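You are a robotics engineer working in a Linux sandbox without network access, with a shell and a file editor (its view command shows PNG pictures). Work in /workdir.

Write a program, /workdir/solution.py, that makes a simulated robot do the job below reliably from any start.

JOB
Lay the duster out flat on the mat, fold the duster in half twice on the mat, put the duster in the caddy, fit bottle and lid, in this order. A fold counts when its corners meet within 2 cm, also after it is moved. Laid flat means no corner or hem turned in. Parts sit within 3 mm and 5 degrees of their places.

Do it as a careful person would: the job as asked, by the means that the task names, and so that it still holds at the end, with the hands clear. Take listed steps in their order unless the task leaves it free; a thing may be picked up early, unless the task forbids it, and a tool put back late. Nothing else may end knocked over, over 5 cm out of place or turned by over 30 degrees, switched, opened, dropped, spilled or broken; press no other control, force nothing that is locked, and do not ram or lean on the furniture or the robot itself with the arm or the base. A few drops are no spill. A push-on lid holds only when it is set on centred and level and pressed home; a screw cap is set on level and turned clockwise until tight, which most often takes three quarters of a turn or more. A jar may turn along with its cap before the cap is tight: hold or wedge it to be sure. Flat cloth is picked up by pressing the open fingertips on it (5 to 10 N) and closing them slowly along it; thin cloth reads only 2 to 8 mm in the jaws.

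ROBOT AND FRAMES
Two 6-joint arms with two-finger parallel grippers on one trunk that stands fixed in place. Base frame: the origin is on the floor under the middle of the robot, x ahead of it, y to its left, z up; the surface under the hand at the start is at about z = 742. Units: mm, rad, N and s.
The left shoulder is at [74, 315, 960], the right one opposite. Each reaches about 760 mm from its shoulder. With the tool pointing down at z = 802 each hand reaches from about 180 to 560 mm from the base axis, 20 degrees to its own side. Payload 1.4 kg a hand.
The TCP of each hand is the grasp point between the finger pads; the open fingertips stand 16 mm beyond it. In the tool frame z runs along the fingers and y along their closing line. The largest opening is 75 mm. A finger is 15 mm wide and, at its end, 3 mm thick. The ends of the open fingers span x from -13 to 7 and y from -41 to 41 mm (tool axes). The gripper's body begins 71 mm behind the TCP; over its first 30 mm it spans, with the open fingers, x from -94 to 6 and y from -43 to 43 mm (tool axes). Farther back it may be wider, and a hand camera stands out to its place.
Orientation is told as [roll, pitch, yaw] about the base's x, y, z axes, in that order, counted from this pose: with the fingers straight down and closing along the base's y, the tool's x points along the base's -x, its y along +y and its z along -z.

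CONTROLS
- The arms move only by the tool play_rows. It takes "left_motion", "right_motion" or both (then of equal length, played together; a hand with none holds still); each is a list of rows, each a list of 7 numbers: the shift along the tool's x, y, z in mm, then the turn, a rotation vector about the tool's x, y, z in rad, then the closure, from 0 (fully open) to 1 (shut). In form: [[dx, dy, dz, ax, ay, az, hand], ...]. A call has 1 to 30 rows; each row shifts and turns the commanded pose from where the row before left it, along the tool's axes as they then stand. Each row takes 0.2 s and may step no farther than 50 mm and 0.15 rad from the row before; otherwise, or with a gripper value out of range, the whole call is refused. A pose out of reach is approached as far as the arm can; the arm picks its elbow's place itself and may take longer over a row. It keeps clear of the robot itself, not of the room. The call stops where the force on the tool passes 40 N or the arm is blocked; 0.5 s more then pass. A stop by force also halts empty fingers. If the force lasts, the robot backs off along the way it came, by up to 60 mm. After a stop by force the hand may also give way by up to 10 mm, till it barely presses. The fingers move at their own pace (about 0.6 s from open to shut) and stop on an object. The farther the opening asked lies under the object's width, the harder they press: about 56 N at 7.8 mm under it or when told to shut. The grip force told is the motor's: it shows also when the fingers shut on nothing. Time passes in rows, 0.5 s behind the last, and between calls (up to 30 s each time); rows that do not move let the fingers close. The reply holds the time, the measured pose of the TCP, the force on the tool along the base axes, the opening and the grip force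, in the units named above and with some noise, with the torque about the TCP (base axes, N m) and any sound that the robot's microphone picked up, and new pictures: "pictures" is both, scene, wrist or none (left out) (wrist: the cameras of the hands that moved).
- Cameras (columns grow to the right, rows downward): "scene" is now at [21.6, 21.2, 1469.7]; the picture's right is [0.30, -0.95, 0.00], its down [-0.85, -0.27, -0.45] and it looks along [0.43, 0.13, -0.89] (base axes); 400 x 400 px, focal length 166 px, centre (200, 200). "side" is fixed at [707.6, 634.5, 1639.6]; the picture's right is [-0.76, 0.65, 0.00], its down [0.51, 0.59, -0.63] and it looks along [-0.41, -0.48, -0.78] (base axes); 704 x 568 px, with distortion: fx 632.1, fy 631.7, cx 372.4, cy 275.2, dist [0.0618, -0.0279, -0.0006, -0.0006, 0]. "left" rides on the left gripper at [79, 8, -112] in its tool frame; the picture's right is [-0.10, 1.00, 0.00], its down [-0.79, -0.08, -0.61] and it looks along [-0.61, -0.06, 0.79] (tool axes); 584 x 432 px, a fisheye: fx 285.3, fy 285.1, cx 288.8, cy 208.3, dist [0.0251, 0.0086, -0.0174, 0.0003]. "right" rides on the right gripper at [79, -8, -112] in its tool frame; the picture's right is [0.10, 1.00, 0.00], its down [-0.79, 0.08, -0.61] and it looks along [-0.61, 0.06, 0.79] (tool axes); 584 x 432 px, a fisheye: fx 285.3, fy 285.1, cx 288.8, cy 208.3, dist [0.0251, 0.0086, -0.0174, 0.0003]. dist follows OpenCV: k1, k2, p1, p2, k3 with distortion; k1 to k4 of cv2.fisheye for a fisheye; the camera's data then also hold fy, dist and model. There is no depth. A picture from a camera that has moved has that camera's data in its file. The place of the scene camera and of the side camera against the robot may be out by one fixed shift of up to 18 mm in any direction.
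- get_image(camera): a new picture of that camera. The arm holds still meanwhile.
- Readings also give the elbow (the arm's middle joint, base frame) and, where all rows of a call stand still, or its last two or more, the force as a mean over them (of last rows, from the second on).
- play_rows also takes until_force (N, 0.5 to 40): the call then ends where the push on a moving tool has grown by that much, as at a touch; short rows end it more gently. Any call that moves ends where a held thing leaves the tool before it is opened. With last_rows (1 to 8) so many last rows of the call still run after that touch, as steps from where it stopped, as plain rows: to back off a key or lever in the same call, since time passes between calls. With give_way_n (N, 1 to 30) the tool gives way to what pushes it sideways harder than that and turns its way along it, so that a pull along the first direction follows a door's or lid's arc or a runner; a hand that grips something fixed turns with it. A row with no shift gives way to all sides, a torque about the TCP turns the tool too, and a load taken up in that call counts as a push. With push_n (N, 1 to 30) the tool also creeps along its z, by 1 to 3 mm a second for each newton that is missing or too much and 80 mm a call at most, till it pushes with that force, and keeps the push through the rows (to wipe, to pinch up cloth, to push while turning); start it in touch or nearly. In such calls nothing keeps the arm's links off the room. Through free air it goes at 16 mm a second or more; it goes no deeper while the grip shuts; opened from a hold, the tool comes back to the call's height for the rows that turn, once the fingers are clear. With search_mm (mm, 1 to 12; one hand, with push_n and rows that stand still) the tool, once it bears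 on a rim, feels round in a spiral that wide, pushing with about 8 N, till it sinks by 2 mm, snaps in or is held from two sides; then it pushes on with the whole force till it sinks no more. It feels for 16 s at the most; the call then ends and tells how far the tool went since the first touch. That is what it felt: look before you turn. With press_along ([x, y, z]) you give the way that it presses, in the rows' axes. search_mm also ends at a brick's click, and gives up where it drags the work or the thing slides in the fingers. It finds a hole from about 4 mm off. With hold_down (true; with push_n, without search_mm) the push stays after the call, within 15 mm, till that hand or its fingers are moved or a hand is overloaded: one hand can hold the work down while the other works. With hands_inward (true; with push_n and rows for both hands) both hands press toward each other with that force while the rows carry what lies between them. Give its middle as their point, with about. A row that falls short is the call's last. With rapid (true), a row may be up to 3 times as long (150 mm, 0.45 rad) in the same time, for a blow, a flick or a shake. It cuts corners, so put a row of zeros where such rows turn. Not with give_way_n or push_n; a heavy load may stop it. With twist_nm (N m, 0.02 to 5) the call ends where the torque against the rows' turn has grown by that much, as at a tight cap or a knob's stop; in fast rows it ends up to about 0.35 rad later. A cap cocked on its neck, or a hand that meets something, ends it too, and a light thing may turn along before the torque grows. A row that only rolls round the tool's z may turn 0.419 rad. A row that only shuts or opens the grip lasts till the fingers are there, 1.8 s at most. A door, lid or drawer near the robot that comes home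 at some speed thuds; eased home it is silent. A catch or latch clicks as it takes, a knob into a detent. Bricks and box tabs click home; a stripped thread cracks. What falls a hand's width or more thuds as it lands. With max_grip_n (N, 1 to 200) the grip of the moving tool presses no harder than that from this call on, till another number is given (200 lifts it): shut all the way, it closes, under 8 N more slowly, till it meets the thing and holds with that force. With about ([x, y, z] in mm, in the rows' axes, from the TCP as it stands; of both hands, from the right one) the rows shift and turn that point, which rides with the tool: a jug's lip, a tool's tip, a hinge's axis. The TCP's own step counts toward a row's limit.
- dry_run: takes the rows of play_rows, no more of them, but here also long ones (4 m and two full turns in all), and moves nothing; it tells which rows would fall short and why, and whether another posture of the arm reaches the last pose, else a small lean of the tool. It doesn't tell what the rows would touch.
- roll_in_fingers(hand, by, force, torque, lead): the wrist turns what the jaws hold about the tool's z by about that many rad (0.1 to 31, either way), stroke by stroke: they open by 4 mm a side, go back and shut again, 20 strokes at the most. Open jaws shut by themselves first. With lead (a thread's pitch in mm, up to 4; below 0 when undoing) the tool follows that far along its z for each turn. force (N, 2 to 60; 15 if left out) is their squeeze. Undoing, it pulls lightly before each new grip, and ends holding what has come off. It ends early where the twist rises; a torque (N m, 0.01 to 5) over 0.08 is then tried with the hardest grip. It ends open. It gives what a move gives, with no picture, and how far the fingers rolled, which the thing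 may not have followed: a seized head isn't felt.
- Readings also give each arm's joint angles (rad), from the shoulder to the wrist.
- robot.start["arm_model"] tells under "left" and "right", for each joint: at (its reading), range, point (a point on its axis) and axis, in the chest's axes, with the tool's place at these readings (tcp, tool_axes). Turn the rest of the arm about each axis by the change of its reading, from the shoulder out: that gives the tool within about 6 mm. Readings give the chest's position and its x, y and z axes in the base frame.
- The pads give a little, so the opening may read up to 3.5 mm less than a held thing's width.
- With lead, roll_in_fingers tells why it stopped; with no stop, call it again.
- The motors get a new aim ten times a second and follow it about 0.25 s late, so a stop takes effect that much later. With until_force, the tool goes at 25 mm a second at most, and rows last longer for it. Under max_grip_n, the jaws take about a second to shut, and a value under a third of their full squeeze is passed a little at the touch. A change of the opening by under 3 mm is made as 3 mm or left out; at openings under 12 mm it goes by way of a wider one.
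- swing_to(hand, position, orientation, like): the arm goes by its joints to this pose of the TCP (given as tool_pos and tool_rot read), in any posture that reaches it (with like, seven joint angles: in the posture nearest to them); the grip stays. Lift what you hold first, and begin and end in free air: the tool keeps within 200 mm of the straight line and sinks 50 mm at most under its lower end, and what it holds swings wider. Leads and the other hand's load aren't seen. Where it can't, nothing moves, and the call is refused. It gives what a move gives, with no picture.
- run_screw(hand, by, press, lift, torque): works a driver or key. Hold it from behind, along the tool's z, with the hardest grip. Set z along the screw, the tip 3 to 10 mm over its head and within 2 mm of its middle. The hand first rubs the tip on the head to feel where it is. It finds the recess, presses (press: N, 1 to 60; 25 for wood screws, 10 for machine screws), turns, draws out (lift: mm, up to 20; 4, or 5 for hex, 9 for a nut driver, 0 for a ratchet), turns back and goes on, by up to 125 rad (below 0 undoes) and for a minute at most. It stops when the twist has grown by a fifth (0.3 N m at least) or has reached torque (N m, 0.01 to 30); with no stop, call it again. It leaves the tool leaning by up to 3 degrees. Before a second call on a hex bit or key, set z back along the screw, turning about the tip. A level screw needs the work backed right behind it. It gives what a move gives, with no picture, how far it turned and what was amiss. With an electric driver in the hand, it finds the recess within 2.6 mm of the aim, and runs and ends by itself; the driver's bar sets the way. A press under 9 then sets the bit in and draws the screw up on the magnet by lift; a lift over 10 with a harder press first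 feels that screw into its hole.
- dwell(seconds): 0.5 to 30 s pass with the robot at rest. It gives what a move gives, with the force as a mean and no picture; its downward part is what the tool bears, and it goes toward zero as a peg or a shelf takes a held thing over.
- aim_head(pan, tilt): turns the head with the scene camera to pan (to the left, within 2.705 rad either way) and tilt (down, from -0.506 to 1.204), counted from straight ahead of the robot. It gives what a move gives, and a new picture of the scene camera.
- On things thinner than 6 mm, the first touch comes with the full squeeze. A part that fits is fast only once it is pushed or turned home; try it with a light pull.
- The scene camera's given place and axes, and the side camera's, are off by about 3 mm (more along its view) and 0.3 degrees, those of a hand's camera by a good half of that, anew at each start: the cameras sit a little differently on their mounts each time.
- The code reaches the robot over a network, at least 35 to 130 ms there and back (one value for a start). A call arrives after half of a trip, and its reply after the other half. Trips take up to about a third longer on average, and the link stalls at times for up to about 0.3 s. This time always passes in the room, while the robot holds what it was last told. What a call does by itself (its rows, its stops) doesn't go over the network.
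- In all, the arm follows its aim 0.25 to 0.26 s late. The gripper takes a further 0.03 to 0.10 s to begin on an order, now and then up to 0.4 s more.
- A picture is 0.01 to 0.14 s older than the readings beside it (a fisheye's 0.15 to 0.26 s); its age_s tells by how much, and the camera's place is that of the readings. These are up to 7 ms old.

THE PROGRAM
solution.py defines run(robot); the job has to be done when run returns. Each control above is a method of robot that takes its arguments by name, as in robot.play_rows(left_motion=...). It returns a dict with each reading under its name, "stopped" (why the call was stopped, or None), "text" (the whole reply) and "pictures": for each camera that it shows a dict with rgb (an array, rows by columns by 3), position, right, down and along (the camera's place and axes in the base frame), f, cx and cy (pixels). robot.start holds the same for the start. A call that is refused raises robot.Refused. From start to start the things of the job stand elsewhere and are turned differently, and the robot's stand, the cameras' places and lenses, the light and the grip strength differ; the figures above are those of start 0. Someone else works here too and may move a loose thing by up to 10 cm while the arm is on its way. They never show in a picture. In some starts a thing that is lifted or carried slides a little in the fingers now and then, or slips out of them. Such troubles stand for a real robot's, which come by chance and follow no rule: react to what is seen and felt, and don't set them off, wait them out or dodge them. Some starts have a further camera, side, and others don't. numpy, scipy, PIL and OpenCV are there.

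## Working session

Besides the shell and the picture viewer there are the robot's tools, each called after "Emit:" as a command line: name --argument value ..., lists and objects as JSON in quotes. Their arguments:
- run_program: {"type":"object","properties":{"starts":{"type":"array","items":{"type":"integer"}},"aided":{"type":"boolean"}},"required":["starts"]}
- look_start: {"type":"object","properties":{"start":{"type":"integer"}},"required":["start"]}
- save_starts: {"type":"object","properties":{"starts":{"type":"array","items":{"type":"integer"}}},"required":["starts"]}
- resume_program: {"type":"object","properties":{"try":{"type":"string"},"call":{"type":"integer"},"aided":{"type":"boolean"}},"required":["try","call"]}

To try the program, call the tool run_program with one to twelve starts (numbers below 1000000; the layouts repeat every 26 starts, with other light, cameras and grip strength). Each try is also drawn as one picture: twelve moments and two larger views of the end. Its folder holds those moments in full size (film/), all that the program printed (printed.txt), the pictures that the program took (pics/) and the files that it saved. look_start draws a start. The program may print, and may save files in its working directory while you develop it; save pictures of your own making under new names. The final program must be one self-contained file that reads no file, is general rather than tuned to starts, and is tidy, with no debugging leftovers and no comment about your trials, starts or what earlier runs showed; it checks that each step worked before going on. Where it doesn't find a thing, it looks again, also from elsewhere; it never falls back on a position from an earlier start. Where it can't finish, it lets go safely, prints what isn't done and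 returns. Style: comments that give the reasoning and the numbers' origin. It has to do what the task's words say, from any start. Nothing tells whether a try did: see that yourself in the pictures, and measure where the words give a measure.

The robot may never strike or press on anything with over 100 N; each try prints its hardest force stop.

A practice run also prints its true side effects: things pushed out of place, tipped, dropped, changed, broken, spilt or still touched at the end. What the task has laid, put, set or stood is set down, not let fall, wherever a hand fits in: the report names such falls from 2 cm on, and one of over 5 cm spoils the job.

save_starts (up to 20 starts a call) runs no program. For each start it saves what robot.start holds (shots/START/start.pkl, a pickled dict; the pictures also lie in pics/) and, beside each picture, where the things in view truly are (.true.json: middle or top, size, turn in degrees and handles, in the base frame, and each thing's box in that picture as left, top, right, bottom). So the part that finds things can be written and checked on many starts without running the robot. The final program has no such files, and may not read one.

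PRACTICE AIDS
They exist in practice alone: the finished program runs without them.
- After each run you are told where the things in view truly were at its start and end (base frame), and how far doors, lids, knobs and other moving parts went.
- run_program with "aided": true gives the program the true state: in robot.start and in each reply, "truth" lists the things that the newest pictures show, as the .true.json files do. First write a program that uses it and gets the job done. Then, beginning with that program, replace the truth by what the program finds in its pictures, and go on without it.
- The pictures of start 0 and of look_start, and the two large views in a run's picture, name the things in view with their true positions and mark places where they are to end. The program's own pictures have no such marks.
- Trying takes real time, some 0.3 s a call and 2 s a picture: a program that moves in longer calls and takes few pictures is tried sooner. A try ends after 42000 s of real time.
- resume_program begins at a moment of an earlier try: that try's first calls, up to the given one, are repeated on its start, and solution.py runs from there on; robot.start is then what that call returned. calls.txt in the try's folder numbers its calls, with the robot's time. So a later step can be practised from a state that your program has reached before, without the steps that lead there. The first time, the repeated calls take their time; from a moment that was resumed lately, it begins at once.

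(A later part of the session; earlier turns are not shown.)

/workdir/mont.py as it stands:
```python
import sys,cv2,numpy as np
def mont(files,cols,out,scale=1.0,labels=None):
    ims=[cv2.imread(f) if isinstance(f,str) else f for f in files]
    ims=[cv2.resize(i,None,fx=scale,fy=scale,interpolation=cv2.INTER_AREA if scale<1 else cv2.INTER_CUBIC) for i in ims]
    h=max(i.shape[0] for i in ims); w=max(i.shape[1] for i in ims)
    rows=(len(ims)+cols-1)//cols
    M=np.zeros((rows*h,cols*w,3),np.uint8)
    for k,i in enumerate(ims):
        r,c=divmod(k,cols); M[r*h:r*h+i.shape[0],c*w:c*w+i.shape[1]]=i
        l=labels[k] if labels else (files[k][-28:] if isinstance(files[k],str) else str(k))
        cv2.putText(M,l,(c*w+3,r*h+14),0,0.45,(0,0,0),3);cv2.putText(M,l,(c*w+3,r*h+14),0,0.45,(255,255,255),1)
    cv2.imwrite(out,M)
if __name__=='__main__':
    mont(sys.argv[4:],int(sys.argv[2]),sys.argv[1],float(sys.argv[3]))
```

```bash
cd /workdir; for s in 26 28 30 31 32 33 34 36; do echo == $s; grep -E "VARIANT|ROUND|FOLD|TENT|DONE|FAILED cloth|FLATTEN" runs/013_start$s/dev.txt | cut -c1-190 | uniq | head -22; done
```

```text
== 26
[0 0s] VARIANT 2 shut 0.00 {'shake': 1, 'swing': 0.0, 'carry': 2, 'high': 830, 'tents': [(100, 45, 0, 60), (100, 50, 4, 70), (12, 0, 6, 46)]}
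[19 40s] ROUND 0 spread 0.17 true 0.20 top 810.00 gaps [ 83.7 160.8  76.6 116.6  82.9 183.5] unseen 0 [0.46, 0.31, 0.16, 0.07, 0.04, 0.04] style 2
[65 134s] ROUND 1 spread 0.47 true 0.49 top 792.00 gaps [154.2 222.3 272.  228.2  70.3 241. ] unseen 0 [0.78, 0.24, 0.15, 0.07, 0.02] style 0
[119 229s] ROUND 2 spread 0.71 true 0.73 top 770.00 gaps [274.4 193.4 210.2 177.6 299.  307.7] unseen 0 [0.91, 0.13, 0.1, 0.08, 0.06, 0.03] style 1
[193 335s] FAILED cloth the duster does not lie flat
== 28
[0 0s] VARIANT 4 shut 0.00 {'shake': 0, 'swing': 0.5, 'carry': 1, 'high': 830, 'tents': [(100, 30, 4, 70), (100, 50, 4, 70), (12, 0, 6, 46)]}
[19 43s] ROUND 0 spread 0.19 true 0.22 top 811.00 gaps [101.7 133.4  96.9 113.1  44.1 211. ] unseen 0 [0.41, 0.16, 0.09, 0.07, 0.06, 0.03] style 1
[58 126s] ROUND 1 spread 0.51 true 0.52 top 767.00 gaps [289.4 230.7 208.  214.8  59.3 322. ] unseen 0 [1.0, 0.32, 0.24, 0.11, 0.09, 0.02] style 2
[81 172s] ROUND 2 spread 0.91 true 0.92 top 758.00 gaps [286.  294.8 286.7 259.8 392.8 403.5] unseen 0 [1.0, 0.62, 0.5, 0.21, 0.04, 0.03] style 0
[95 194s] ROUND 3 spread 0.91 true 0.92 top 758.00 gaps [286.  294.8 286.7 259.8 392.8 403.5] unseen 0 [1.0, 0.58, 0.54, 0.17, 0.04, 0.04] style 1
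[109 216s] ROUND 4 spread 0.91 true 0.92 top 758.00 gaps [286.  294.8 286.7 259.8 392.8 403.5] unseen 0 [1.0, 0.58, 0.5, 0.19, 0.04, 0.03] style 2
[123 238s] ROUND 5 spread 0.91 true 0.92 top 758.00 gaps [286.  294.8 286.7 259.8 392.8 403.5] unseen 0 [1.0, 0.58, 0.52, 0.17, 0.04, 0.04] style 0
[137 260s] ROUND 6 spread 0.91 true 0.92 top 758.00 gaps [286.  294.8 286.7 259.8 392.8 403.5] unseen 0 [1.0, 0.52, 0.5, 0.19, 0.04, 0.04] style 1
[137 260s] FLATTEN ENDED 0.91
[158 303s] FOLD size [159.5 292.7] at [452.1 111.4] yaw -2.02 stray -4.78 4.49 spread 0.54 gaps [296.8  30.  284.1  34.  298.  285.9] top 761.00 open 0.56
[158 303s] DONE fold1
[170 322s] TENT 100 30 4 70 gap 34.95
[188 342s] TENT 100 50 4 70 gap 21.38
[210 380s] FOLD size [149.3 147.9] at [524.7  44.3] yaw -0.84 stray -16.08 12.82 spread 0.25 gaps [21.3 38.  51.  31.6 44.8 15.1] top 777.00 open 0.26
[210 380s] DONE fold2
[234 419s] FOLD size [161.9 135. ] at [ 414.5 -262.2] yaw 0.21 stray -12.73 8.88 spread 0.26 gaps [18.   9.5 15.3 31.8 21.2 23.5] top 782.00 open 0.24
[234 419s] DONE away
== 30
[0 0s] VARIANT 6 shut 0.00 {'shake': 1, 'swing': 0.0, 'carry': 0, 'high': 890, 'tents': [(12, 0, 6, 46), (100, 50, 4, 70)]}
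[19 34s] ROUND 0 spread 0.21 true 0.25 top 810.00 gaps [ 92.  171.2  45.8 121.9  87.4 208.4] unseen 0 [0.33, 0.33, 0.25, 0.15, 0.06, 0.04] style 0
[64 118s] ROUND 1 spread 0.80 true 0.82 top 771.00 gaps [296.1 225.8 198.7 276.5 313.  374.8] unseen 0 [1.0, 1.0, 0.12, 0.07, 0.03, 0.02] style 1
[99 175s] ROUND 2 spread 0.84 true 0.85 top 751.00 gaps [293.  209.  292.  207.  359.1 358.7] unseen 0 [1.0, 1.0, 0.99, 0.26] style 2
[136 229s] ROUND 3 spread 0.77 true 0.77 top 770.00 gaps [284.3 167.8 296.  212.  363.7 327. ] unseen 0 [1.0, 0.67, 0.45, 0.12] style 0
[161 269s] ROUND 4 spread 0.90 true 0.91 top 771.00 gaps [294.1 296.4 265.1 290.4 406.8 403.1] unseen 0 [1.0, 0.84, 0.62, 0.41, 0.02] style 1
[161 269s] FLATTEN ENDED 0.90
[181 303s] FOLD size [158.4 295.5] at [386.9   5.1] yaw -0.85 stray -3.57 3.30 spread 0.54 gaps [291.4  30.3 299.   32.9 300.6 293. ] top 756.00 open 0.55
[181 303s] DONE fold1
[193 323s] TENT 12 0 6 46 gap -4.02
[211 344s] TENT 100 50 4 70 gap -16.29
[214 350s] FAILED cloth left hand out of reach, approached as far as the arm can
== 31
[0 0s] VARIANT 7 shut 2.00 {'shake': 1, 'swing': 0.0, 'carry': 1, 'high': 890, 'tents': [(70, 30, 4, 56), (100, 50, 4, 70), (12, 0, 6, 46)]}
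[19 42s] ROUND 0 spread 0.19 true 0.21 top 794.00 gaps [ 92.1 132.7  74.   97.2  43.9 178.1] unseen 0 [0.16, 0.12, 0.07, 0.07, 0.07, 0.06] style 1
[56 112s] ROUND 1 spread 0.19 true 0.20 top 798.00 gaps [ 67.2 135.7 143.1  66.  192.8  57. ] unseen 0 [0.42, 0.21, 0.04, 0.03, 0.0, 0.0] style 2
[78 147s] ROUND 2 spread 0.17 true 0.19 top 797.00 gaps [ 54.2 140.  142.   43.1 180.1  49.3] unseen 0 [0.26, 0.08, 0.08, 0.05, 0.05, 0.03] style 0
[124 237s] ROUND 3 spread 0.38 true 0.40 top 777.00 gaps [113.6 229.  217.4  91.9 260.6  41.7] unseen 0 [0.22, 0.15, 0.12, 0.09, 0.02, 0.02] style 1
[163 309s] ROUND 4 spread 0.25 true 0.27 top 791.00 gaps [159.3  71.5  96.3 146.8 221.   81.6] unseen 0 [0.33, 0.24, 0.14, 0.12, 0.06, 0.04] style 2
[190 352s] ROUND 5 spread 0.04 true 0.14 top 1092.00 gaps [130.6  58.6 173.5 123.6  98.2 227.1] unseen 0 [0.7] style 0
[190 352s] FLATTEN ENDED 0.04
== 32
[0 0s] VARIANT 8 shut 0.00 {'shake': 0, 'swing': 0.0, 'carry': 2, 'high': 890, 'tents': [(100, 45, 0, 60), (100, 50, 4, 70), (12, 0, 6, 46)]}
[19 35s] ROUND 0 spread 0.17 true 0.20 top 798.00 gaps [ 80.5 145.7  63.4 120.5  71.8 190.3] unseen 0 [0.11, 0.11, 0.08, 0.07, 0.06, 0.05] style 2
[42 83s] ROUND 1 spread 0.18 true 0.16 top 807.00 gaps [ 54.8 132.1  41.1  45.9  78.1  95.5] unseen 0 [0.11, 0.08, 0.06, 0.05, 0.05, 0.03] style 0
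[73 140s] ROUND 2 spread 0.18 true 0.16 top 813.00 gaps [ 72.7 139.1  58.6  62.6  68.3 129.3] unseen 0 [0.37, 0.18, 0.15, 0.13, 0.07, 0.04] style 1
[113 221s] ROUND 3 spread 0.35 true 0.36 top 775.00 gaps [ 64.8 149.4 153.2 163.3 202.8 106.8] unseen 0 [0.41, 0.27, 0.16, 0.13, 0.04, 0.03] style 2
[151 301s] ROUND 4 spread 0.60 true 0.62 top 768.00 gaps [176.2 262.2 209.9 144.9 228.4 305.2] unseen 0 [0.86, 0.37, 0.25, 0.23, 0.1, 0.07] style 0
[175 345s] ROUND 5 spread 0.75 true 0.77 top 772.00 gaps [147.6 267.8 291.7 259.  309.3 357.9] unseen 0 [1.0, 1.0, 0.14, 0.08, 0.07, 0.05] style 1
[175 345s] FLATTEN ENDED 0.75
[187 368s] FAILED cloth right hand out of reach, approached as far as the arm can
== 33
[0 0s] VARIANT 9 shut 2.00 {'shake': 0, 'swing': 0.5, 'carry': 0, 'high': 890, 'tents': [(12, 0, 6, 46), (100, 50, 4, 70)]}
[19 42s] ROUND 0 spread 0.22 true 0.25 top 802.00 gaps [ 85.9 177.4  75.6 129.1  94.5 210. ] unseen 0 [0.24, 0.2, 0.12, 0.08, 0.07, 0.04] style 0
[58 122s] ROUND 1 spread 0.57 true 0.59 top 775.00 gaps [187.  262.1  84.4 239.4 303.5 250.3] unseen 0 [1.0, 0.25, 0.2, 0.08, 0.05, 0.03] style 1
[75 145s] ROUND 2 spread 0.56 true 0.59 top 775.00 gaps [187.  262.1  84.4 239.4 303.5 250.3] unseen 0 [0.76, 0.14, 0.13, 0.12, 0.07, 0.04] style 2
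[90 172s] ROUND 3 spread 0.54 true 0.56 top 774.00 gaps [186.6 259.4  81.9 219.2 285.9 243.6] unseen 0 [0.43, 0.17, 0.14, 0.12, 0.11, 0.07] style 0
[104 193s] ROUND 4 spread 0.54 true 0.56 top 774.00 gaps [186.6 259.4  81.9 219.2 285.9 243.6] unseen 0 [0.42, 0.17, 0.16, 0.12, 0.12, 0.1] style 1
[150 284s] ROUND 5 spread 0.43 true 0.43 top 783.00 gaps [274.2  47.4 205.1  39.2 243.7 235.1] unseen 0 [0.98, 0.32, 0.15, 0.07, 0.04, 0.03] style 2
[213 388s] ROUND 6 spread 0.36 true 0.38 top 777.00 gaps [289.7  56.1 241.1  50.8 256.1 266.3] unseen 0 [0.55, 0.48, 0.44, 0.28, 0.06, 0.04] style 0
[213 388s] FLATTEN ENDED 0.36
== 34
[0 0s] VARIANT 10 shut 0.00 {'shake': 1, 'swing': 0.5, 'carry': 1, 'high': 890, 'tents': [(70, 30, 4, 56), (100, 50, 4, 70), (12, 0, 6, 46)]}
[21 41s] ROUND 0 spread 0.18 true 0.20 top 808.00 gaps [ 74.8 136.   78.6 102.6  68.5 174.2] unseen 0 [0.29, 0.16, 0.1, 0.05, 0.03, 0.02] style 1
[65 128s] ROUND 1 spread 0.36 true 0.39 top 778.00 gaps [138.7 193.3 166.4 176.7 286.4 172.9] unseen 0 [1.0, 0.27, 0.18, 0.17, 0.1, 0.07] style 2
[108 217s] ROUND 2 spread 0.62 true 0.63 top 772.00 gaps [133.6 202.4 230.  162.7 244.9 257.8] unseen 0 [0.36, 0.27, 0.17, 0.16, 0.11, 0.08] style 0
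[136 274s] ROUND 3 spread 0.94 true 0.96 top 759.00 gaps [294.5 270.2 223.1 285.5 354.8 399.3] unseen 0 [0.93, 0.89, 0.32, 0.17, 0.07, 0.06] style 1
[136 274s] FLATTEN ENDED 0.94
[157 311s] FOLD size [145.9 293.7] at [385.2  51.2] yaw -0.85 stray -8.19 6.72 spread 0.49 gaps [290.3  37.8 241.9  20.6 253.5 279. ] top 765.00 open 0.50
[157 311s] DONE fold1
[169 332s] TENT 70 30 4 56 gap 3.88
[187 352s] TENT 100 50 4 70 gap -32.23
[190 356s] FAILED cloth left hand out of reach, approached as far as the arm can
== 36
[0 0s] VARIANT 0 shut 0.00 {'shake': 0, 'swing': 0.0, 'carry': 0, 'high': 830, 'tents': [(70, 30, 4, 56), (100, 50, 4, 70), (12, 0, 6, 46)]}
[19 41s] ROUND 0 spread 0.17 true 0.20 top 805.00 gaps [ 80.8 134.5  64.6 123.1  68.7 187.6] unseen 0 [0.72, 0.52, 0.22, 0.08, 0.04, 0.0] style 0
[58 122s] ROUND 1 spread 0.60 true 0.63 top 769.00 gaps [241.1 194.4  64.9 254.5 318.5 168.9] unseen 0 [1.0, 0.4, 0.21, 0.16, 0.15, 0.06] style 1
[72 143s] ROUND 2 spread 0.61 true 0.63 top 769.00 gaps [241.1 194.4  64.9 254.5 318.5 168.9] unseen 0 [1.0, 0.39, 0.25, 0.13, 0.12, 0.03] style 2
[116 227s] ROUND 3 spread 0.44 true 0.46 top 773.00 gaps [227.  254.2 233.5 252.5  33.5 340.6] unseen 0 [0.54, 0.34, 0.32, 0.11, 0.08, 0.02] style 0
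[127 247s] ROUND 4 spread 0.44 true 0.46 top 773.00 gaps [227.  254.2 233.5 252.5  33.5 340.6] unseen 0 [0.49, 0.3, 0.27, 0.1, 0.07, 0.03] style 1
[165 326s] ROUND 5 spread 0.47 true 0.49 top 777.00 gaps [150.5 129.  193.   60.9 152.5 211.1] unseen 0 [0.27, 0.21, 0.18, 0.16, 0.13, 0.09] style 2
[165 326s] FLATTEN ENDED 0.47
```

```bash
cd /workdir; ls runs/013_start28; sed -n 80,86p runs/013_start28/calls.txt | cut -c1-400; sed -n '/ROUND 2/,/ROUND 3/p' runs/013_start28/dev.txt | cut -c1-250; cat t30.py | head -40
```

```text
calls.txt
dev.txt
film
film.png
pics
printed.txt
solution.py
state_flat137.pkl
state_packet210.pkl
state_strip158.pkl
views
80 171.8 s get_image
81 172.0 s get_image
82 177.6 s play_rows
83 178.9 s play_rows
84 179.8 s play_rows
85 181.0 s play_rows
86 181.8 s play_rows
[81 172s] ROUND 2 spread 0.91 true 0.92 top 758.00 gaps [286.  294.8 286.7 259.8 392.8 403.5] unseen 0 [1.0, 0.62, 0.5, 0.21, 0.04, 0.03] style 0
[81 172s] flat? [269.6 290.5] stray -7.97 22.69 short 10.53 out -6.38 yaw 0.09
[81 172s] pair 0.48 0.03
[82 178s] SHORT ['row 18 (row 18: the arm would meet the other arm; short by 19.0 mm and 0.052 rad)']
[82 178s] FAILED left hand out of reach, approached as far as the arm can
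[84 180s] SHORT ['row 1 (row 1: the arm would meet the other arm; short by 22.0 mm and 0.0 rad)']
[86 182s] SHORT ['row 1 (row 1: the arm would meet the other arm; short by 14.0 mm and 0.0 rad)']
[88 184s] SHORT ['row 1 (row 1: the arm would meet the other arm; short by 27.0 mm and 0.017 rad)']
[90 190s] INSTEP left [-0.8 -0.5 -3.3]
[92 193s] INSTEP right [ 2.2 -0.7  1. ]
[94 194s] view 24 look_at left 306 [ 0.9 -0.  -0.9  0.1  0.1 -0.1] [[288, 184, 743], [284, -102, 744], [578, -81, 743], [547, 204, 743]] 0.92
[95 194s] view 25 look_at right 313 [-0.4  0.8 -0.2 -0.  -0.   0.1] [[288, 184, 743], [284, -102, 744], [578, -81, 743], [547, 204, 743]] 0.92
[95 194s] ROUND 3 spread 0.91 true 0.92 top 758.00 gaps [286.  294.8 286.7 259.8 392.8 403.5] unseen 0 [1.0, 0.58, 0.54, 0.17, 0.04, 0.04] style 1
from t29 import *
rig=fake((430,50)); rig.room={}
P=np.arange(-.6,.81,.1)
def opts(h,tips,phi):
    out=[]
    for yaw in (phi,phi+np.pi):
      for dy in (0,-.2,.2):
        for p in P:
            s=Stance(tips,yaw+dy,p); pose=s.leant(h,0)
            if reaches(h,*pose):
                q=inverse(h,*pose)[0]
                if rig.room_gap(h,q)>0: out.append((s,balls(h,q),abs(dy)))
    return out
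for c in ((360,0),(400,0),(440,0),(400,80),(450,80)):
  for deg in (0,30,45,60,90,120,135,150):
    phi=np.radians(deg); d=along(phi); best=[]
    for w,za,zb in((110,0,0),):
      for sg in (1,-1):
        L=opts('left',at(np.array(c)+sg*d*w/2,742+za),phi); R=opts('right',at(np.array(c)-sg*d*w/2,742+zb),phi)
        ok=[(max(abs(a.pitch),abs(b.pitch))+.1*(abs(a.pitch)+abs(b.pitch))+1.5*(da+db),a,b) for a,ba,da in L for b,bb,db in R if gap(ba,bb)>8]
        if ok: k,a,b=min(ok,key=lambda o:o[0]); best.append(f'sg{sg} cost {k:.2f} L yaw {np.degrees(wrap(a.yaw)):.0f} p {a.pitch:.1f} R yaw {np.degrees(wrap(b.yaw)):.0f} p {b.pitch:.1f}')
    print(c,deg,best)
```

```bash
cd /workdir; cat rv.py ld.py; python3 rv.py 013 26,28,30,32,34,36 7
```

```text
import sys,re
from ld import *
# rv.py run starts : top-down of the last survey before each ROUND/FOLD line
run=sys.argv[1]; ims=[];labs=[]; cols=int(sys.argv[3]) if len(sys.argv)>3 else 7
for s in sys.argv[2].split(','):
    last=None; row=[]
    for l in open(f'runs/{run}_start{s}/dev.txt'):
        m=re.search(r'view (\d+) look_at',l)
        if m: last=int(m[1])
        m=re.search(r'PINCH (left|right) (\w+) .* own (\d) (\S+)',l)
        if m and row: row[-1][1]+=' %s%s%s'%(m[1][0].upper() if m[2]=='Corner' else m[1][0],m[3],'' if float(m[4])<8 else '~')
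        m=re.search(r'lifted \[(.*)\]',l)
        if m and row: row[-1][1]+=''.join('+' if .9<float(w)<20 else '-' for w in m[1].split(','))
        if 'ROUND' in l or 'FOLD' in l: row.append([last,f's{s}' if not row else ''])
    for i,lab in (row+[[None,'']]*cols)[:cols]:
        if i is None: ims.append(np.zeros((10,10,3),np.uint8)); labs.append(''); continue
        v=load(run,s,i); im,px=shown(v,260,2.0,v.mat.centre-(30,0))
        if hasattr(v,'C'):
          for k,p in enumerate(v.C): cv2.putText(im,str(k),px(v.on_plane(v.project(p),744)[0]+(5,-8,0)),0,.45,(0,0,200),1)
        ims.append(im); labs.append(lab)
mont(ims,cols,'v/a.png',1.0,labs)
import pickle,glob,cv2,numpy as np
from lib import *
from mont import mont
def load(run,s,i):
    d=glob.glob(f'runs/{run}_start{s}')[0]
    if i<0: i+=len(glob.glob(d+'/views/*.png'))
    im=cv2.imread(f'{d}/views/{i:03d}.png')
    if im is None: return None
    dd,label,tr,calls,mat=pickle.load(open(f'{d}/views/{i:03d}.pkl','rb'))
    v=object.__new__(View); v.__dict__.update(dd); v.rgb=im[:,:,::-1].copy()
    v.smooth=cv2.GaussianBlur(v.rgb.astype(np.float32),(0,0),0.7); v.share=v.smooth/(v.smooth.sum(2,keepdims=True)+20)
    if hasattr(v,'covered'): v.covered=np.unpackbits(v.covered).reshape(v.rgb.shape[:2])>0
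    v.label=label; v.mat=Square(mat['centre'],mat['yaw'],mat['half']) if mat else None; v.truth={}
    for t in tr or []: v.truth[t['name']+('T' if 'top' in t else '')]=t
    if 'matT' in v.truth and mat:
        v.off=at(v.mat.centre-np.array(v.truth['matT']['top'][:2]),0); v.C=np.array(v.truth['duster']['own_corners'])+v.off
    return v
def ortho(v,c,half=200,res=1.0,z=744):
    g=np.arange(half,-half,-res); X,Y=np.meshgrid(c[0]+g,c[1]+g,indexing='ij')
    uv=v.project(np.c_[X.ravel(),Y.ravel(),np.full(X.size,z)]).reshape(*X.shape,2).astype(np.float32)
    return cv2.remap(v.rgb[:,:,::-1].copy(),uv[...,0],uv[...,1],cv2.INTER_CUBIC), lambda p:(int(round((c[1]+half-p[1])/res)),int(round((c[0]+half-p[0])/res)))
def shown(v,half=200,res=1.0,c=None):
    im,px=ortho(v,np.array(v.truth['duster']['centre'])[:2]+v.off[:2] if c is None else c,half,res)
    im=cv2.convertScaleAbs(im,alpha=min(2.5,200/np.percentile(im[...,2],97)))
    if hasattr(v,'C'):
      for k,p in enumerate(v.C):
        q=v.on_plane(v.project(p),744)[0]; cv2.circle(im,px(q),int(7/res),(0,0,255) if p[2]<752 else (255,0,255),1)
    return im,px
def cover(v):
    if not hasattr(v,'covered'):
        uv=np.stack(np.meshgrid(np.arange(584),np.arange(432)),-1); v.covered=behind_gripper(uv,v.width)
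    return v
```

View /workdir/v/a.png

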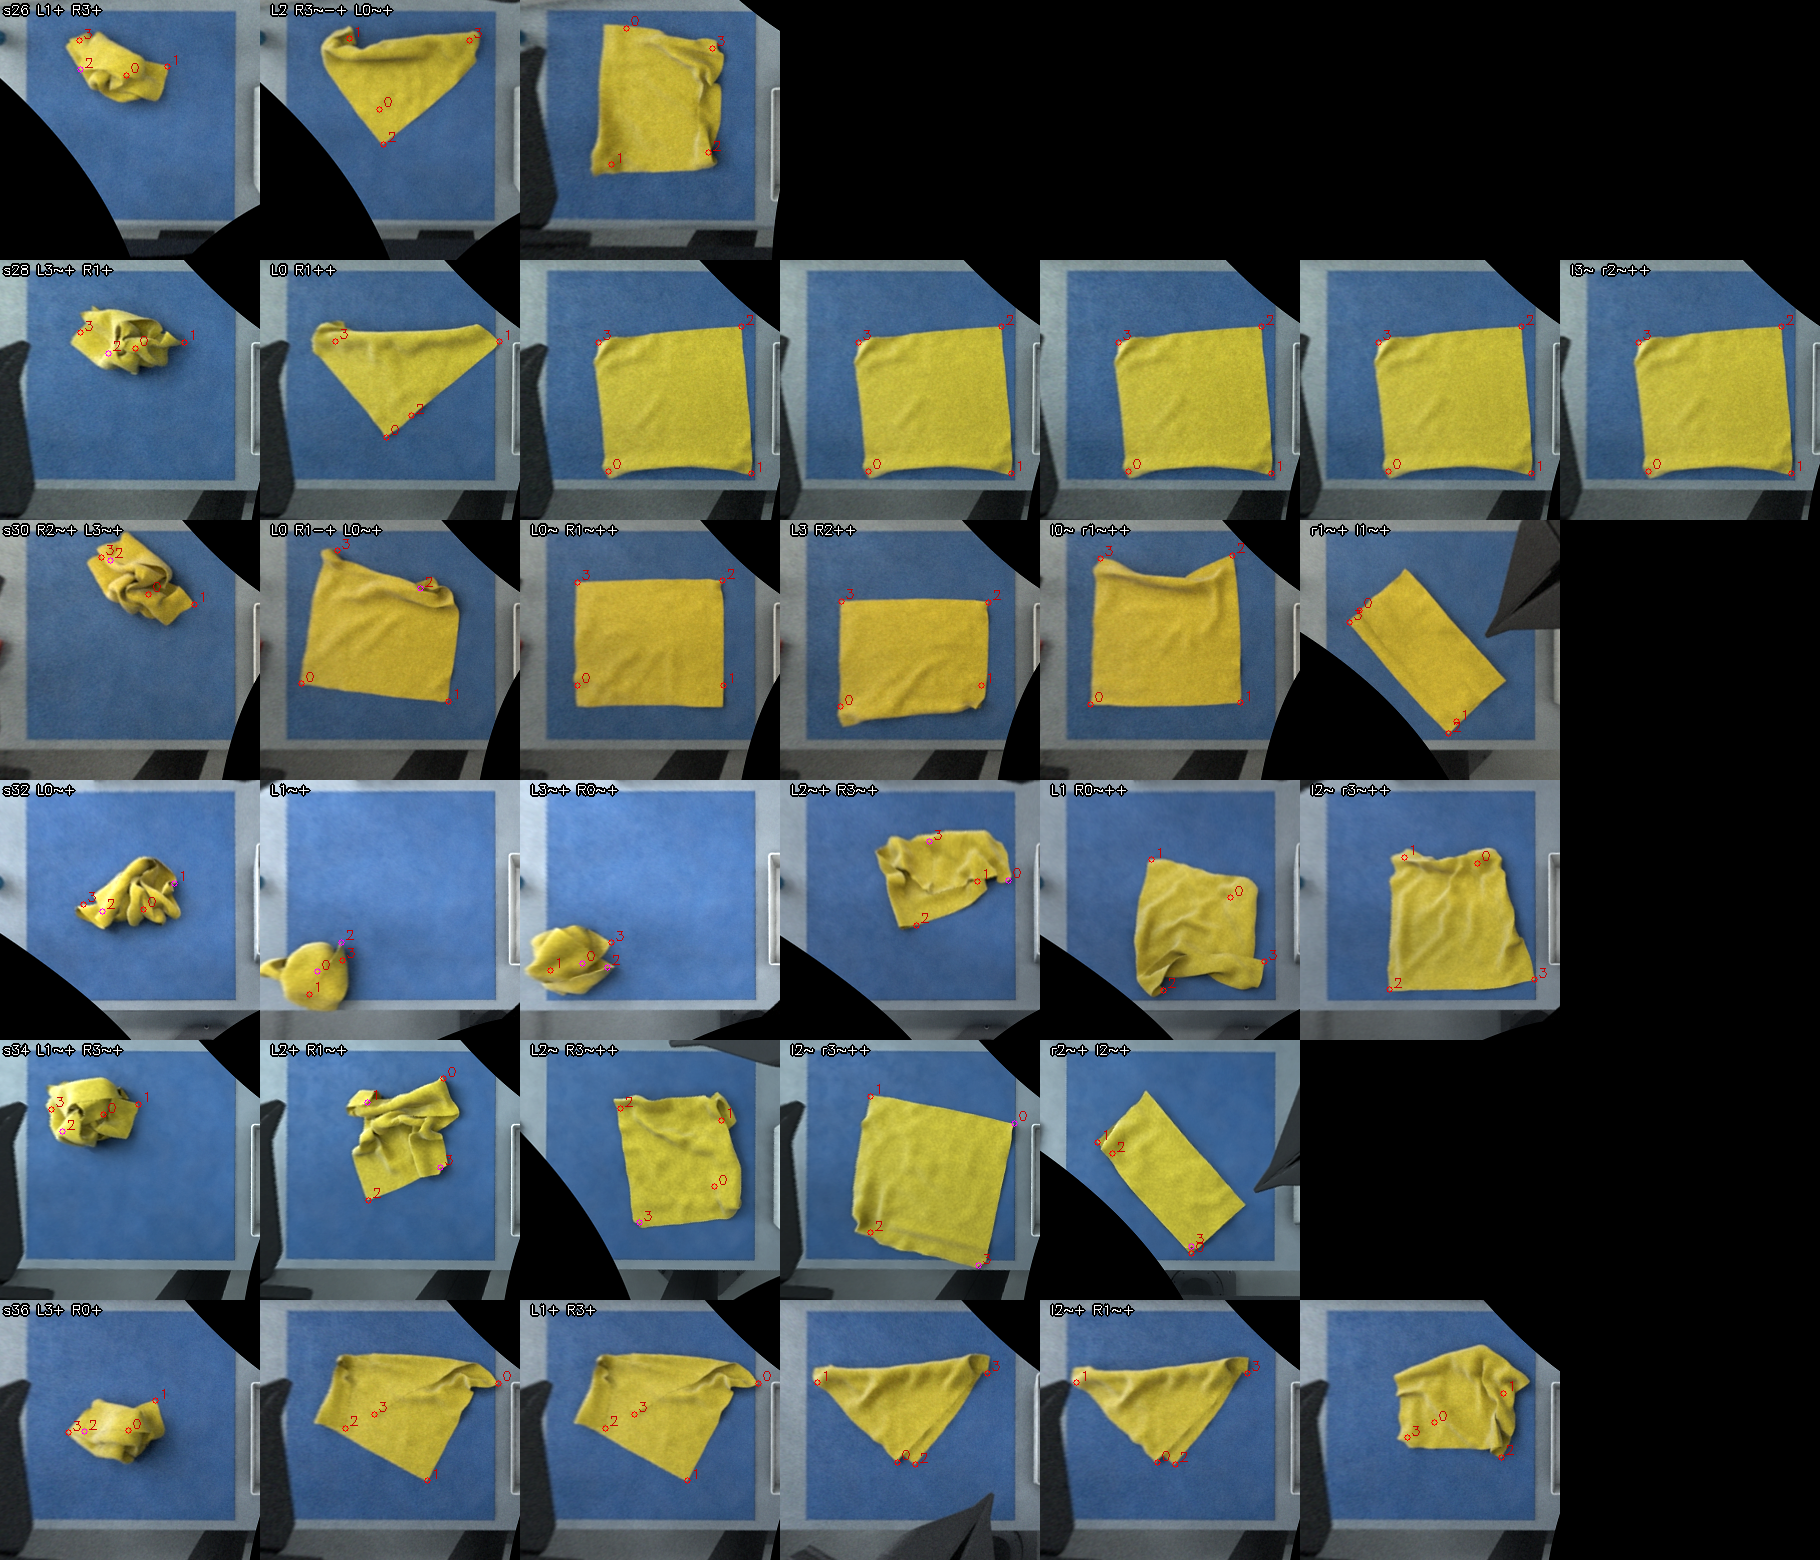

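```bash
cd /workdir; grep -B6 -E "SHORT \['row" runs/013_start{26,30,32,33,34,36}/dev.txt | grep -v "view " | cut -c14-260 | grep -v -E "row 1 \(row 1: the arm would meet the other arm; short by [0-9.]+ mm and 0.0(17)? rad\)'\]$" | head -70
```

```text
t26/dev.txt-[116 228s] INSTEP right [ 0.   0.2 -0.2]
t26/dev.txt-[119 229s] ROUND 2 spread 0.71 true 0.73 top 770.00 gaps [274.4 193.4 210.2 177.6 299.  307.7] unseen 0 [0.91, 0.13, 0.1, 0.08, 0.06, 0.03] style 1
t26/dev.txt-[119 229s] flat? [276.8 224.8] stray -16.77 11.61 short 18.49 out -30.34 yaw -0.02
t26/dev.txt-[119 229s] pair 0.24 0.06
t26/dev.txt:[120 236s] SHORT ['row 22 (row 22: the arm would meet the other arm; short by 11.0 mm and 0.052 rad)']
t26/dev.txt-[120 236s] FAILED left hand out of reach, approached as far as the arm can
t26/dev.txt-[127 247s] FAILED left hand out of reach, approached as far as the arm can
t26/dev.txt-[133 254s] FAILED no clear way for the arm
t26/dev.txt-[139 262s] FAILED no clear way for the arm
t26/dev.txt:[145 270s] SHORT ['row 1 (row 1: the arm would meet the other arm; short by 7.0 mm and 0.0 rad)', 'row 1 (row 1: the arm would meet the other arm; short by 48.0 mm and 0.035 rad)']
t26/dev.txt-[145 270s] FAILED no clear way for the arm
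t26/dev.txt:[147 274s] SHORT ['row 1 (row 1: the arm would meet the other arm; short by 8.0 mm and 0.0 rad)', 'row 1 (row 1: the arm would meet the other arm; short by 45.0 mm and 0.035 rad)']
t26/dev.txt:[149 276s] SHORT ['row 1 (row 1: the arm would meet the other arm; short by 6.0 mm and 0.0 rad)', 'row 1 (row 1: the arm would meet the other arm; short by 45.0 mm and 0.035 rad)']
t26/dev.txt:[151 278s] SHORT ['row 1 (row 1: the arm would meet the other arm; short by 7.0 mm and 0.0 rad)', 'row 1 (row 1: the arm would meet the other arm; short by 46.0 mm and 0.035 rad)']
t26/dev.txt-[151 278s] FAILED no clear way for the arm
t26/dev.txt:[153 282s] SHORT ['row 1 (row 1: the arm would meet the other arm; short by 8.0 mm and 0.0 rad)', 'row 1 (row 1: the arm would meet the other arm; short by 44.0 mm and 0.035 rad)']
t26/dev.txt:[155 284s] SHORT ['row 1 (row 1: the arm would meet the other arm; short by 8.0 mm and 0.0 rad)', 'row 1 (row 1: the arm would meet the other arm; short by 47.0 mm and 0.035 rad)']
t26/dev.txt:[157 286s] SHORT ['row 1 (row 1: the arm would meet the other arm; short by 7.0 mm and 0.0 rad)', 'row 1 (row 1: the arm would meet the other arm; short by 47.0 mm and 0.035 rad)']
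t26/dev.txt-[157 286s] FAILED no clear way for the arm
t26/dev.txt:[159 290s] SHORT ['row 1 (row 1: the arm would meet the other arm; short by 7.0 mm and 0.0 rad)', 'row 1 (row 1: the arm would meet the other arm; short by 45.0 mm and 0.035 rad)']
t26/dev.txt:[161 292s] SHORT ['row 1 (row 1: the arm would meet the other arm; short by 8.0 mm and 0.0 rad)', 'row 1 (row 1: the arm would meet the other arm; short by 45.0 mm and 0.035 rad)']
t26/dev.txt:[163 294s] SHORT ['row 1 (row 1: the arm would meet the other arm; short by 8.0 mm and 0.0 rad)', 'row 1 (row 1: the arm would meet the other arm; short by 46.0 mm and 0.035 rad)']
t26/dev.txt-[163 294s] FAILED no clear way for the arm
t26/dev.txt:[165 298s] SHORT ['row 1 (row 1: the arm would meet the other arm; short by 7.0 mm and 0.0 rad)', 'row 1 (row 1: the arm would meet the other arm; short by 46.0 mm and 0.035 rad)']
t26/dev.txt:[167 300s] SHORT ['row 1 (row 1: the arm would meet the other arm; short by 7.0 mm and 0.0 rad)', 'row 1 (row 1: the arm would meet the other arm; short by 43.0 mm and 0.035 rad)']
t26/dev.txt:[169 302s] SHORT ['row 1 (row 1: the arm would meet the other arm; short by 7.0 mm and 0.0 rad)', 'row 1 (row 1: the arm would meet the other arm; short by 45.0 mm and 0.035 rad)']
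t26/dev.txt-[169 302s] FAILED no clear way for the arm
t26/dev.txt:[171 306s] SHORT ['row 1 (row 1: the arm would meet the other arm; short by 7.0 mm and 0.0 rad)', 'row 1 (row 1: the arm would meet the other arm; short by 46.0 mm and 0.035 rad)']
t26/dev.txt:[173 308s] SHORT ['row 1 (row 1: the arm would meet the other arm; short by 8.0 mm and 0.0 rad)', 'row 1 (row 1: the arm would meet the other arm; short by 47.0 mm and 0.035 rad)']
t26/dev.txt:[175 310s] SHORT ['row 1 (row 1: the arm would meet the other arm; short by 7.0 mm and 0.0 rad)', 'row 1 (row 1: the arm would meet the other arm; short by 44.0 mm and 0.035 rad)']
t26/dev.txt-[175 310s] FAILED no clear way for the arm
t26/dev.txt:[177 314s] SHORT ['row 1 (row 1: the arm would meet the other arm; short by 7.0 mm and 0.0 rad)', 'row 1 (row 1: the arm would meet the other arm; short by 46.0 mm and 0.035 rad)']
t26/dev.txt:[179 316s] SHORT ['row 1 (row 1: the arm would meet the other arm; short by 7.0 mm and 0.0 rad)', 'row 1 (row 1: the arm would meet the other arm; short by 46.0 mm and 0.035 rad)']
t26/dev.txt:[181 318s] SHORT ['row 1 (row 1: the arm would meet the other arm; short by 8.0 mm and 0.0 rad)', 'row 1 (row 1: the arm would meet the other arm; short by 45.0 mm and 0.035 rad)']
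t26/dev.txt-[181 318s] FAILED no clear way for the arm
t26/dev.txt:[183 323s] SHORT ['row 1 (row 1: the arm would meet the other arm; short by 7.0 mm and 0.0 rad)', 'row 1 (row 1: the arm would meet the other arm; short by 44.0 mm and 0.035 rad)']
t26/dev.txt:[185 325s] SHORT ['row 1 (row 1: the arm would meet the other arm; short by 8.0 mm and 0.0 rad)', 'row 1 (row 1: the arm would meet the other arm; short by 43.0 mm and 0.035 rad)']
t26/dev.txt:[187 327s] SHORT ['row 1 (row 1: the arm would meet the other arm; short by 7.0 mm and 0.0 rad)', 'row 1 (row 1: the arm would meet the other arm; short by 46.0 mm and 0.035 rad)']
t26/dev.txt-[187 327s] FAILED no clear way for the arm
t26/dev.txt:[189 331s] SHORT ['row 1 (row 1: the arm would meet the other arm; short by 8.0 mm and 0.0 rad)', 'row 1 (row 1: the arm would meet the other arm; short by 45.0 mm and 0.035 rad)']
t26/dev.txt:[191 333s] SHORT ['row 1 (row 1: the arm would meet the other arm; short by 8.0 mm and 0.0 rad)', 'row 1 (row 1: the arm would meet the other arm; short by 46.0 mm and 0.035 rad)']
t26/dev.txt:[193 335s] SHORT ['row 1 (row 1: the arm would meet the other arm; short by 8.0 mm and 0.0 rad)', 'row 1 (row 1: the arm would meet the other arm; short by 44.0 mm and 0.035 rad)']
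t26/dev.txt-[193 335s] FAILED cloth the duster does not lie flat
t26/dev.txt:[195 337s] SHORT ['row 1 (row 1: the arm would meet the other arm; short by 8.0 mm and 0.0 rad)', 'row 1 (row 1: the arm would meet the other arm; short by 45.0 mm and 0.035 rad)']
t26/dev.txt:[197 339s] SHORT ['row 1 (row 1: the arm would meet the other arm; short by 8.0 mm and 0.0 rad)', 'row 1 (row 1: the arm would meet the other arm; short by 44.0 mm and 0.035 rad)']
t26/dev.txt:[199 341s] SHORT ['row 1 (row 1: the arm would meet the other arm; short by 8.0 mm and 0.0 rad)', 'row 1 (row 1: the arm would meet the other arm; short by 45.0 mm and 0.035 rad)']

t30/dev.txt-[116 198s] lay way -1 start 225.00 end -133.56 twist -0.00 width 263.50 overhang [54.3 54.6] cost 0.00
t30/dev.txt-[121 211s]   tips left [253.2 123.7 742. ] w 69.60
t30/dev.txt-[122 211s]   tips right [ 257.8 -131.4  743.2] w 70.40
t30/dev.txt-[123 212s] FAILED left hand out of reach, approached as far as the arm can

t30/dev.txt-[207 340s]   tips left [350.2  44.8 747.5] w 46.00
t30/dev.txt-[210 344s]   tips right [401.9 -13.9 841.5] w 2.00
t30/dev.txt-[211 344s] TENT 100 50 4 70 gap -16.29
t30/dev.txt:[214 350s] SHORT ['row 6 (row 6: the arm would meet the other arm; short by 7.0 mm and 0.0 rad)']

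t32/dev.txt-[182 359s] PINCH left Spot [433.8 129.3 744. ] q 0.00 angle 0.00 own 2 131.10 bite 44.00 draw 0.00 cost 0.63 yaw 76 pitch -0.00 shift [-0.  1.  0.] err [0.8 1.7 4.4] F [2.5 0.4 9.8]
t32/dev.txt-[182 359s] PINCH right Spot [ 439.  -118.9  744. ] q 0.00 angle 0.00 own 3 122.91 bite 44.00 draw 0.00 cost 0.00 yaw 91 pitch -0.00 shift [-0.1  4.   0. ] err [-0.6  1.2  5.6] F [-3.7 -1.8  9. ]
t32/dev.txt-[183 361s] shut [4.0, 4.1] [5.8, 4.8]
t32/dev.txt-[184 362s] lifted [2.2, 2.0]
t32/dev.txt-[184 362s] drape [458.5  53.2] twist -1.17 way [ 41.2 -91.1] run 240 width 215.33 cost 0.85
t32/dev.txt:[187 368s] SHORT ['row 10 (row 10: the arm would meet the other arm; short by 14.0 mm and 0.052 rad)']

t33/dev.txt-[58 122s] ROUND 1 spread 0.57 true 0.59 top 775.00 gaps [187.  262.1  84.4 239.4 303.5 250.3] unseen 0 [1.0, 0.25, 0.2, 0.08, 0.05, 0.03] style 1
t33/dev.txt-[58 122s] flat? [199.9 247.9] stray -24.78 22.50 short 32.80 out -37.08 yaw -0.13
t33/dev.txt-[58 122s] pair 0.20 0.13
t33/dev.txt:[62 130s] SHORT ['row 2 (row 2: the arm would meet the other arm; short by 15.0 mm and 0.0 rad)']
t33/dev.txt-[62 130s] FAILED left hand out of reach, approached as far as the arm can
```

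```bash
cd /workdir; cat hv.py vw2.py; grep -E "view [0-9]+ (hang|shaken|unshaken)" runs/013_start{26,28,30,32,34,36}/dev.txt | cut -c1-70
```

```text
import sys
from ld import *
# hv.py run half s:i ... : crops around the duster in raw views
run=sys.argv[1]; half=int(sys.argv[2]); ims=[];labs=[]
for a in sys.argv[3:]:
    s,i=a.split(':'); v=load(run,s,int(i))
    if v is None: continue
    C=np.array(v.truth['duster']['own_corners']); uv=v.project(C); c=uv.mean(0).astype(int)
    im=cv2.copyMakeBorder(v.rgb[:,:,::-1],200,200,200,200,cv2.BORDER_CONSTANT); im=im[c[1]+200-half:c[1]+200+half,c[0]+200-half:c[0]+200+half]
    k=450/(2*half); im=cv2.resize(im,(450,450),interpolation=cv2.INTER_CUBIC)
    for j,p in enumerate(uv): cv2.putText(im,str(j),tuple(int(x) for x in (p-c+half)*k),0,.5,(0,0,255),1)
    ims.append(im); labs.append(a+' '+v.label)
mont(ims,4,'v/a.png',1.0,labs)
import sys,glob,pickle,cv2,numpy as np
from mont import mont
# vw2.py run starts(comma) cols scale ids...
run=sys.argv[1]; starts=sys.argv[2].split(','); cols=int(sys.argv[3]); sc=float(sys.argv[4]); ids=[]
for a in sys.argv[5:]:
    if '-' in a[1:]: x,y=a.split('-'); ids+=range(int(x),int(y)+1)
    else: ids.append(int(a))
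ims=[];labs=[]
for s in starts:
    d=glob.glob(f'runs/{run}_start{s}')[0]; n=len(glob.glob(d+'/views/*.png'))
    for i in ids:
        i=i if i>=0 else n+i
        m=cv2.imread(f'{d}/views/{i:03d}.png') if i<n else None
        if m is None: m=np.zeros((432,584,3),np.uint8)
        if m.shape[0]>500: m=cv2.resize(m[:500,60:660],(518,432),interpolation=cv2.INTER_AREA)
        ims.append(m); labs.append(f's{s} {i}')
mont(ims,cols,'v/a.png',sc,labs)
runs/013_start26/dev.txt:[30 62s] view 10 unshaken_side   [[394, 40, 1
runs/013_start26/dev.txt:[32 66s] view 11 shaken_side   [[416, 58, 100
runs/013_start26/dev.txt:[52 109s] view 14 unshaken_side   [[311, 133,
runs/013_start26/dev.txt:[54 113s] view 15 shaken_side   [[310, 135, 9
runs/013_start26/dev.txt:[55 113s] view 16 hang_side   [[292, 135, 913
runs/013_start26/dev.txt:[84 162s] view 25 unshaken_side   [[468, 70, 
runs/013_start26/dev.txt:[86 166s] view 26 shaken_side   [[407, 17, 92
runs/013_start26/dev.txt:[104 204s] view 29 unshaken_side   [[311, 133
runs/013_start26/dev.txt:[106 208s] view 30 shaken_side   [[311, 133, 
runs/013_start26/dev.txt:[107 208s] view 31 hang_side   [[311, 133, 10
runs/013_start28/dev.txt:[48 106s] view 12 hang_side   [[280, 94, 907]
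runs/013_start28/dev.txt:[71 148s] view 19 hang_side   [[477, 195, 102
runs/013_start30/dev.txt:[30 54s] view 10 unshaken_side   [[389, -85, 
runs/013_start30/dev.txt:[32 58s] view 11 shaken_side   [[418, -61, 78
runs/013_start30/dev.txt:[52 98s] view 14 unshaken_side   [[248, 123, 
runs/013_start30/dev.txt:[54 102s] view 15 shaken_side   [[200, 124, 8
runs/013_start30/dev.txt:[55 102s] view 16 hang_side   [[239, 140, 857
runs/013_start30/dev.txt:[86 153s] view 24 unshaken_side   [[477, 140,
runs/013_start30/dev.txt:[88 156s] view 25 shaken_side   [[480, 146, 1
runs/013_start30/dev.txt:[89 156s] view 26 hang_side   [[480, 146, 101
runs/013_start30/dev.txt:[113 195s] view 33 unshaken_side   [[490, 136
runs/013_start30/dev.txt:[115 198s] view 34 shaken_side   [[501, 140, 
runs/013_start30/dev.txt:[116 198s] view 35 hang_side   [[501, 140, 10
runs/013_start30/dev.txt:[149 249s] view 42 unshaken_side   [[317, 140
runs/013_start30/dev.txt:[151 253s] view 43 shaken_side   [[289, 142, 
runs/013_start30/dev.txt:[152 253s] view 44 hang_side   [[268, 143, 80
runs/013_start32/dev.txt:[103 201s] view 27 hang_side   [[255, -133, 1
runs/013_start32/dev.txt:[141 279s] view 35 hang_side   [[417, -99, 90
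runs/013_start32/dev.txt:[165 326s] view 42 hang_side   [[290, -57, 10
runs/013_start34/dev.txt:[32 63s] view 11 unshaken_side   [[452, 11, 1
runs/013_start34/dev.txt:[34 67s] view 12 shaken_side   [[428, 77, 102
runs/013_start34/dev.txt:[53 106s] view 15 unshaken_side   [[373, -54,
runs/013_start34/dev.txt:[55 110s] view 16 shaken_side   [[361, -55, 1
runs/013_start34/dev.txt:[56 110s] view 17 hang_side   [[361, -55, 103
runs/013_start34/dev.txt:[76 151s] view 23 unshaken_side   [[452, -56,
runs/013_start34/dev.txt:[78 155s] view 24 shaken_side   [[394, -65, 7
runs/013_start34/dev.txt:[96 196s] view 27 unshaken_side   [[340, -82,
runs/013_start34/dev.txt:[98 200s] view 28 shaken_side   [[314, -58, 8
runs/013_start34/dev.txt:[99 200s] view 29 hang_side   [[356, -97, 835
runs/013_start34/dev.txt:[123 250s] view 36 unshaken_side   [[518, -11
runs/013_start34/dev.txt:[125 253s] view 37 shaken_side   [[482, -82, 
runs/013_start34/dev.txt:[126 253s] view 38 hang_side   [[544, -97, 82
runs/013_start36/dev.txt:[48 103s] view 12 hang_side   [[250, -76, 105
runs/013_start36/dev.txt:[103 203s] view 24 hang_side   [[270, 118, 89
runs/013_start36/dev.txt:[155 306s] view 36 hang_side   [[301, 119, 96
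```

```bash
cd /workdir; python3 hv.py 013 110 30:14 30:16 30:24 30:26 30:33 30:35 30:42 30:44 28:12 28:19 34:36 34:38
```

```text
(no output)
```

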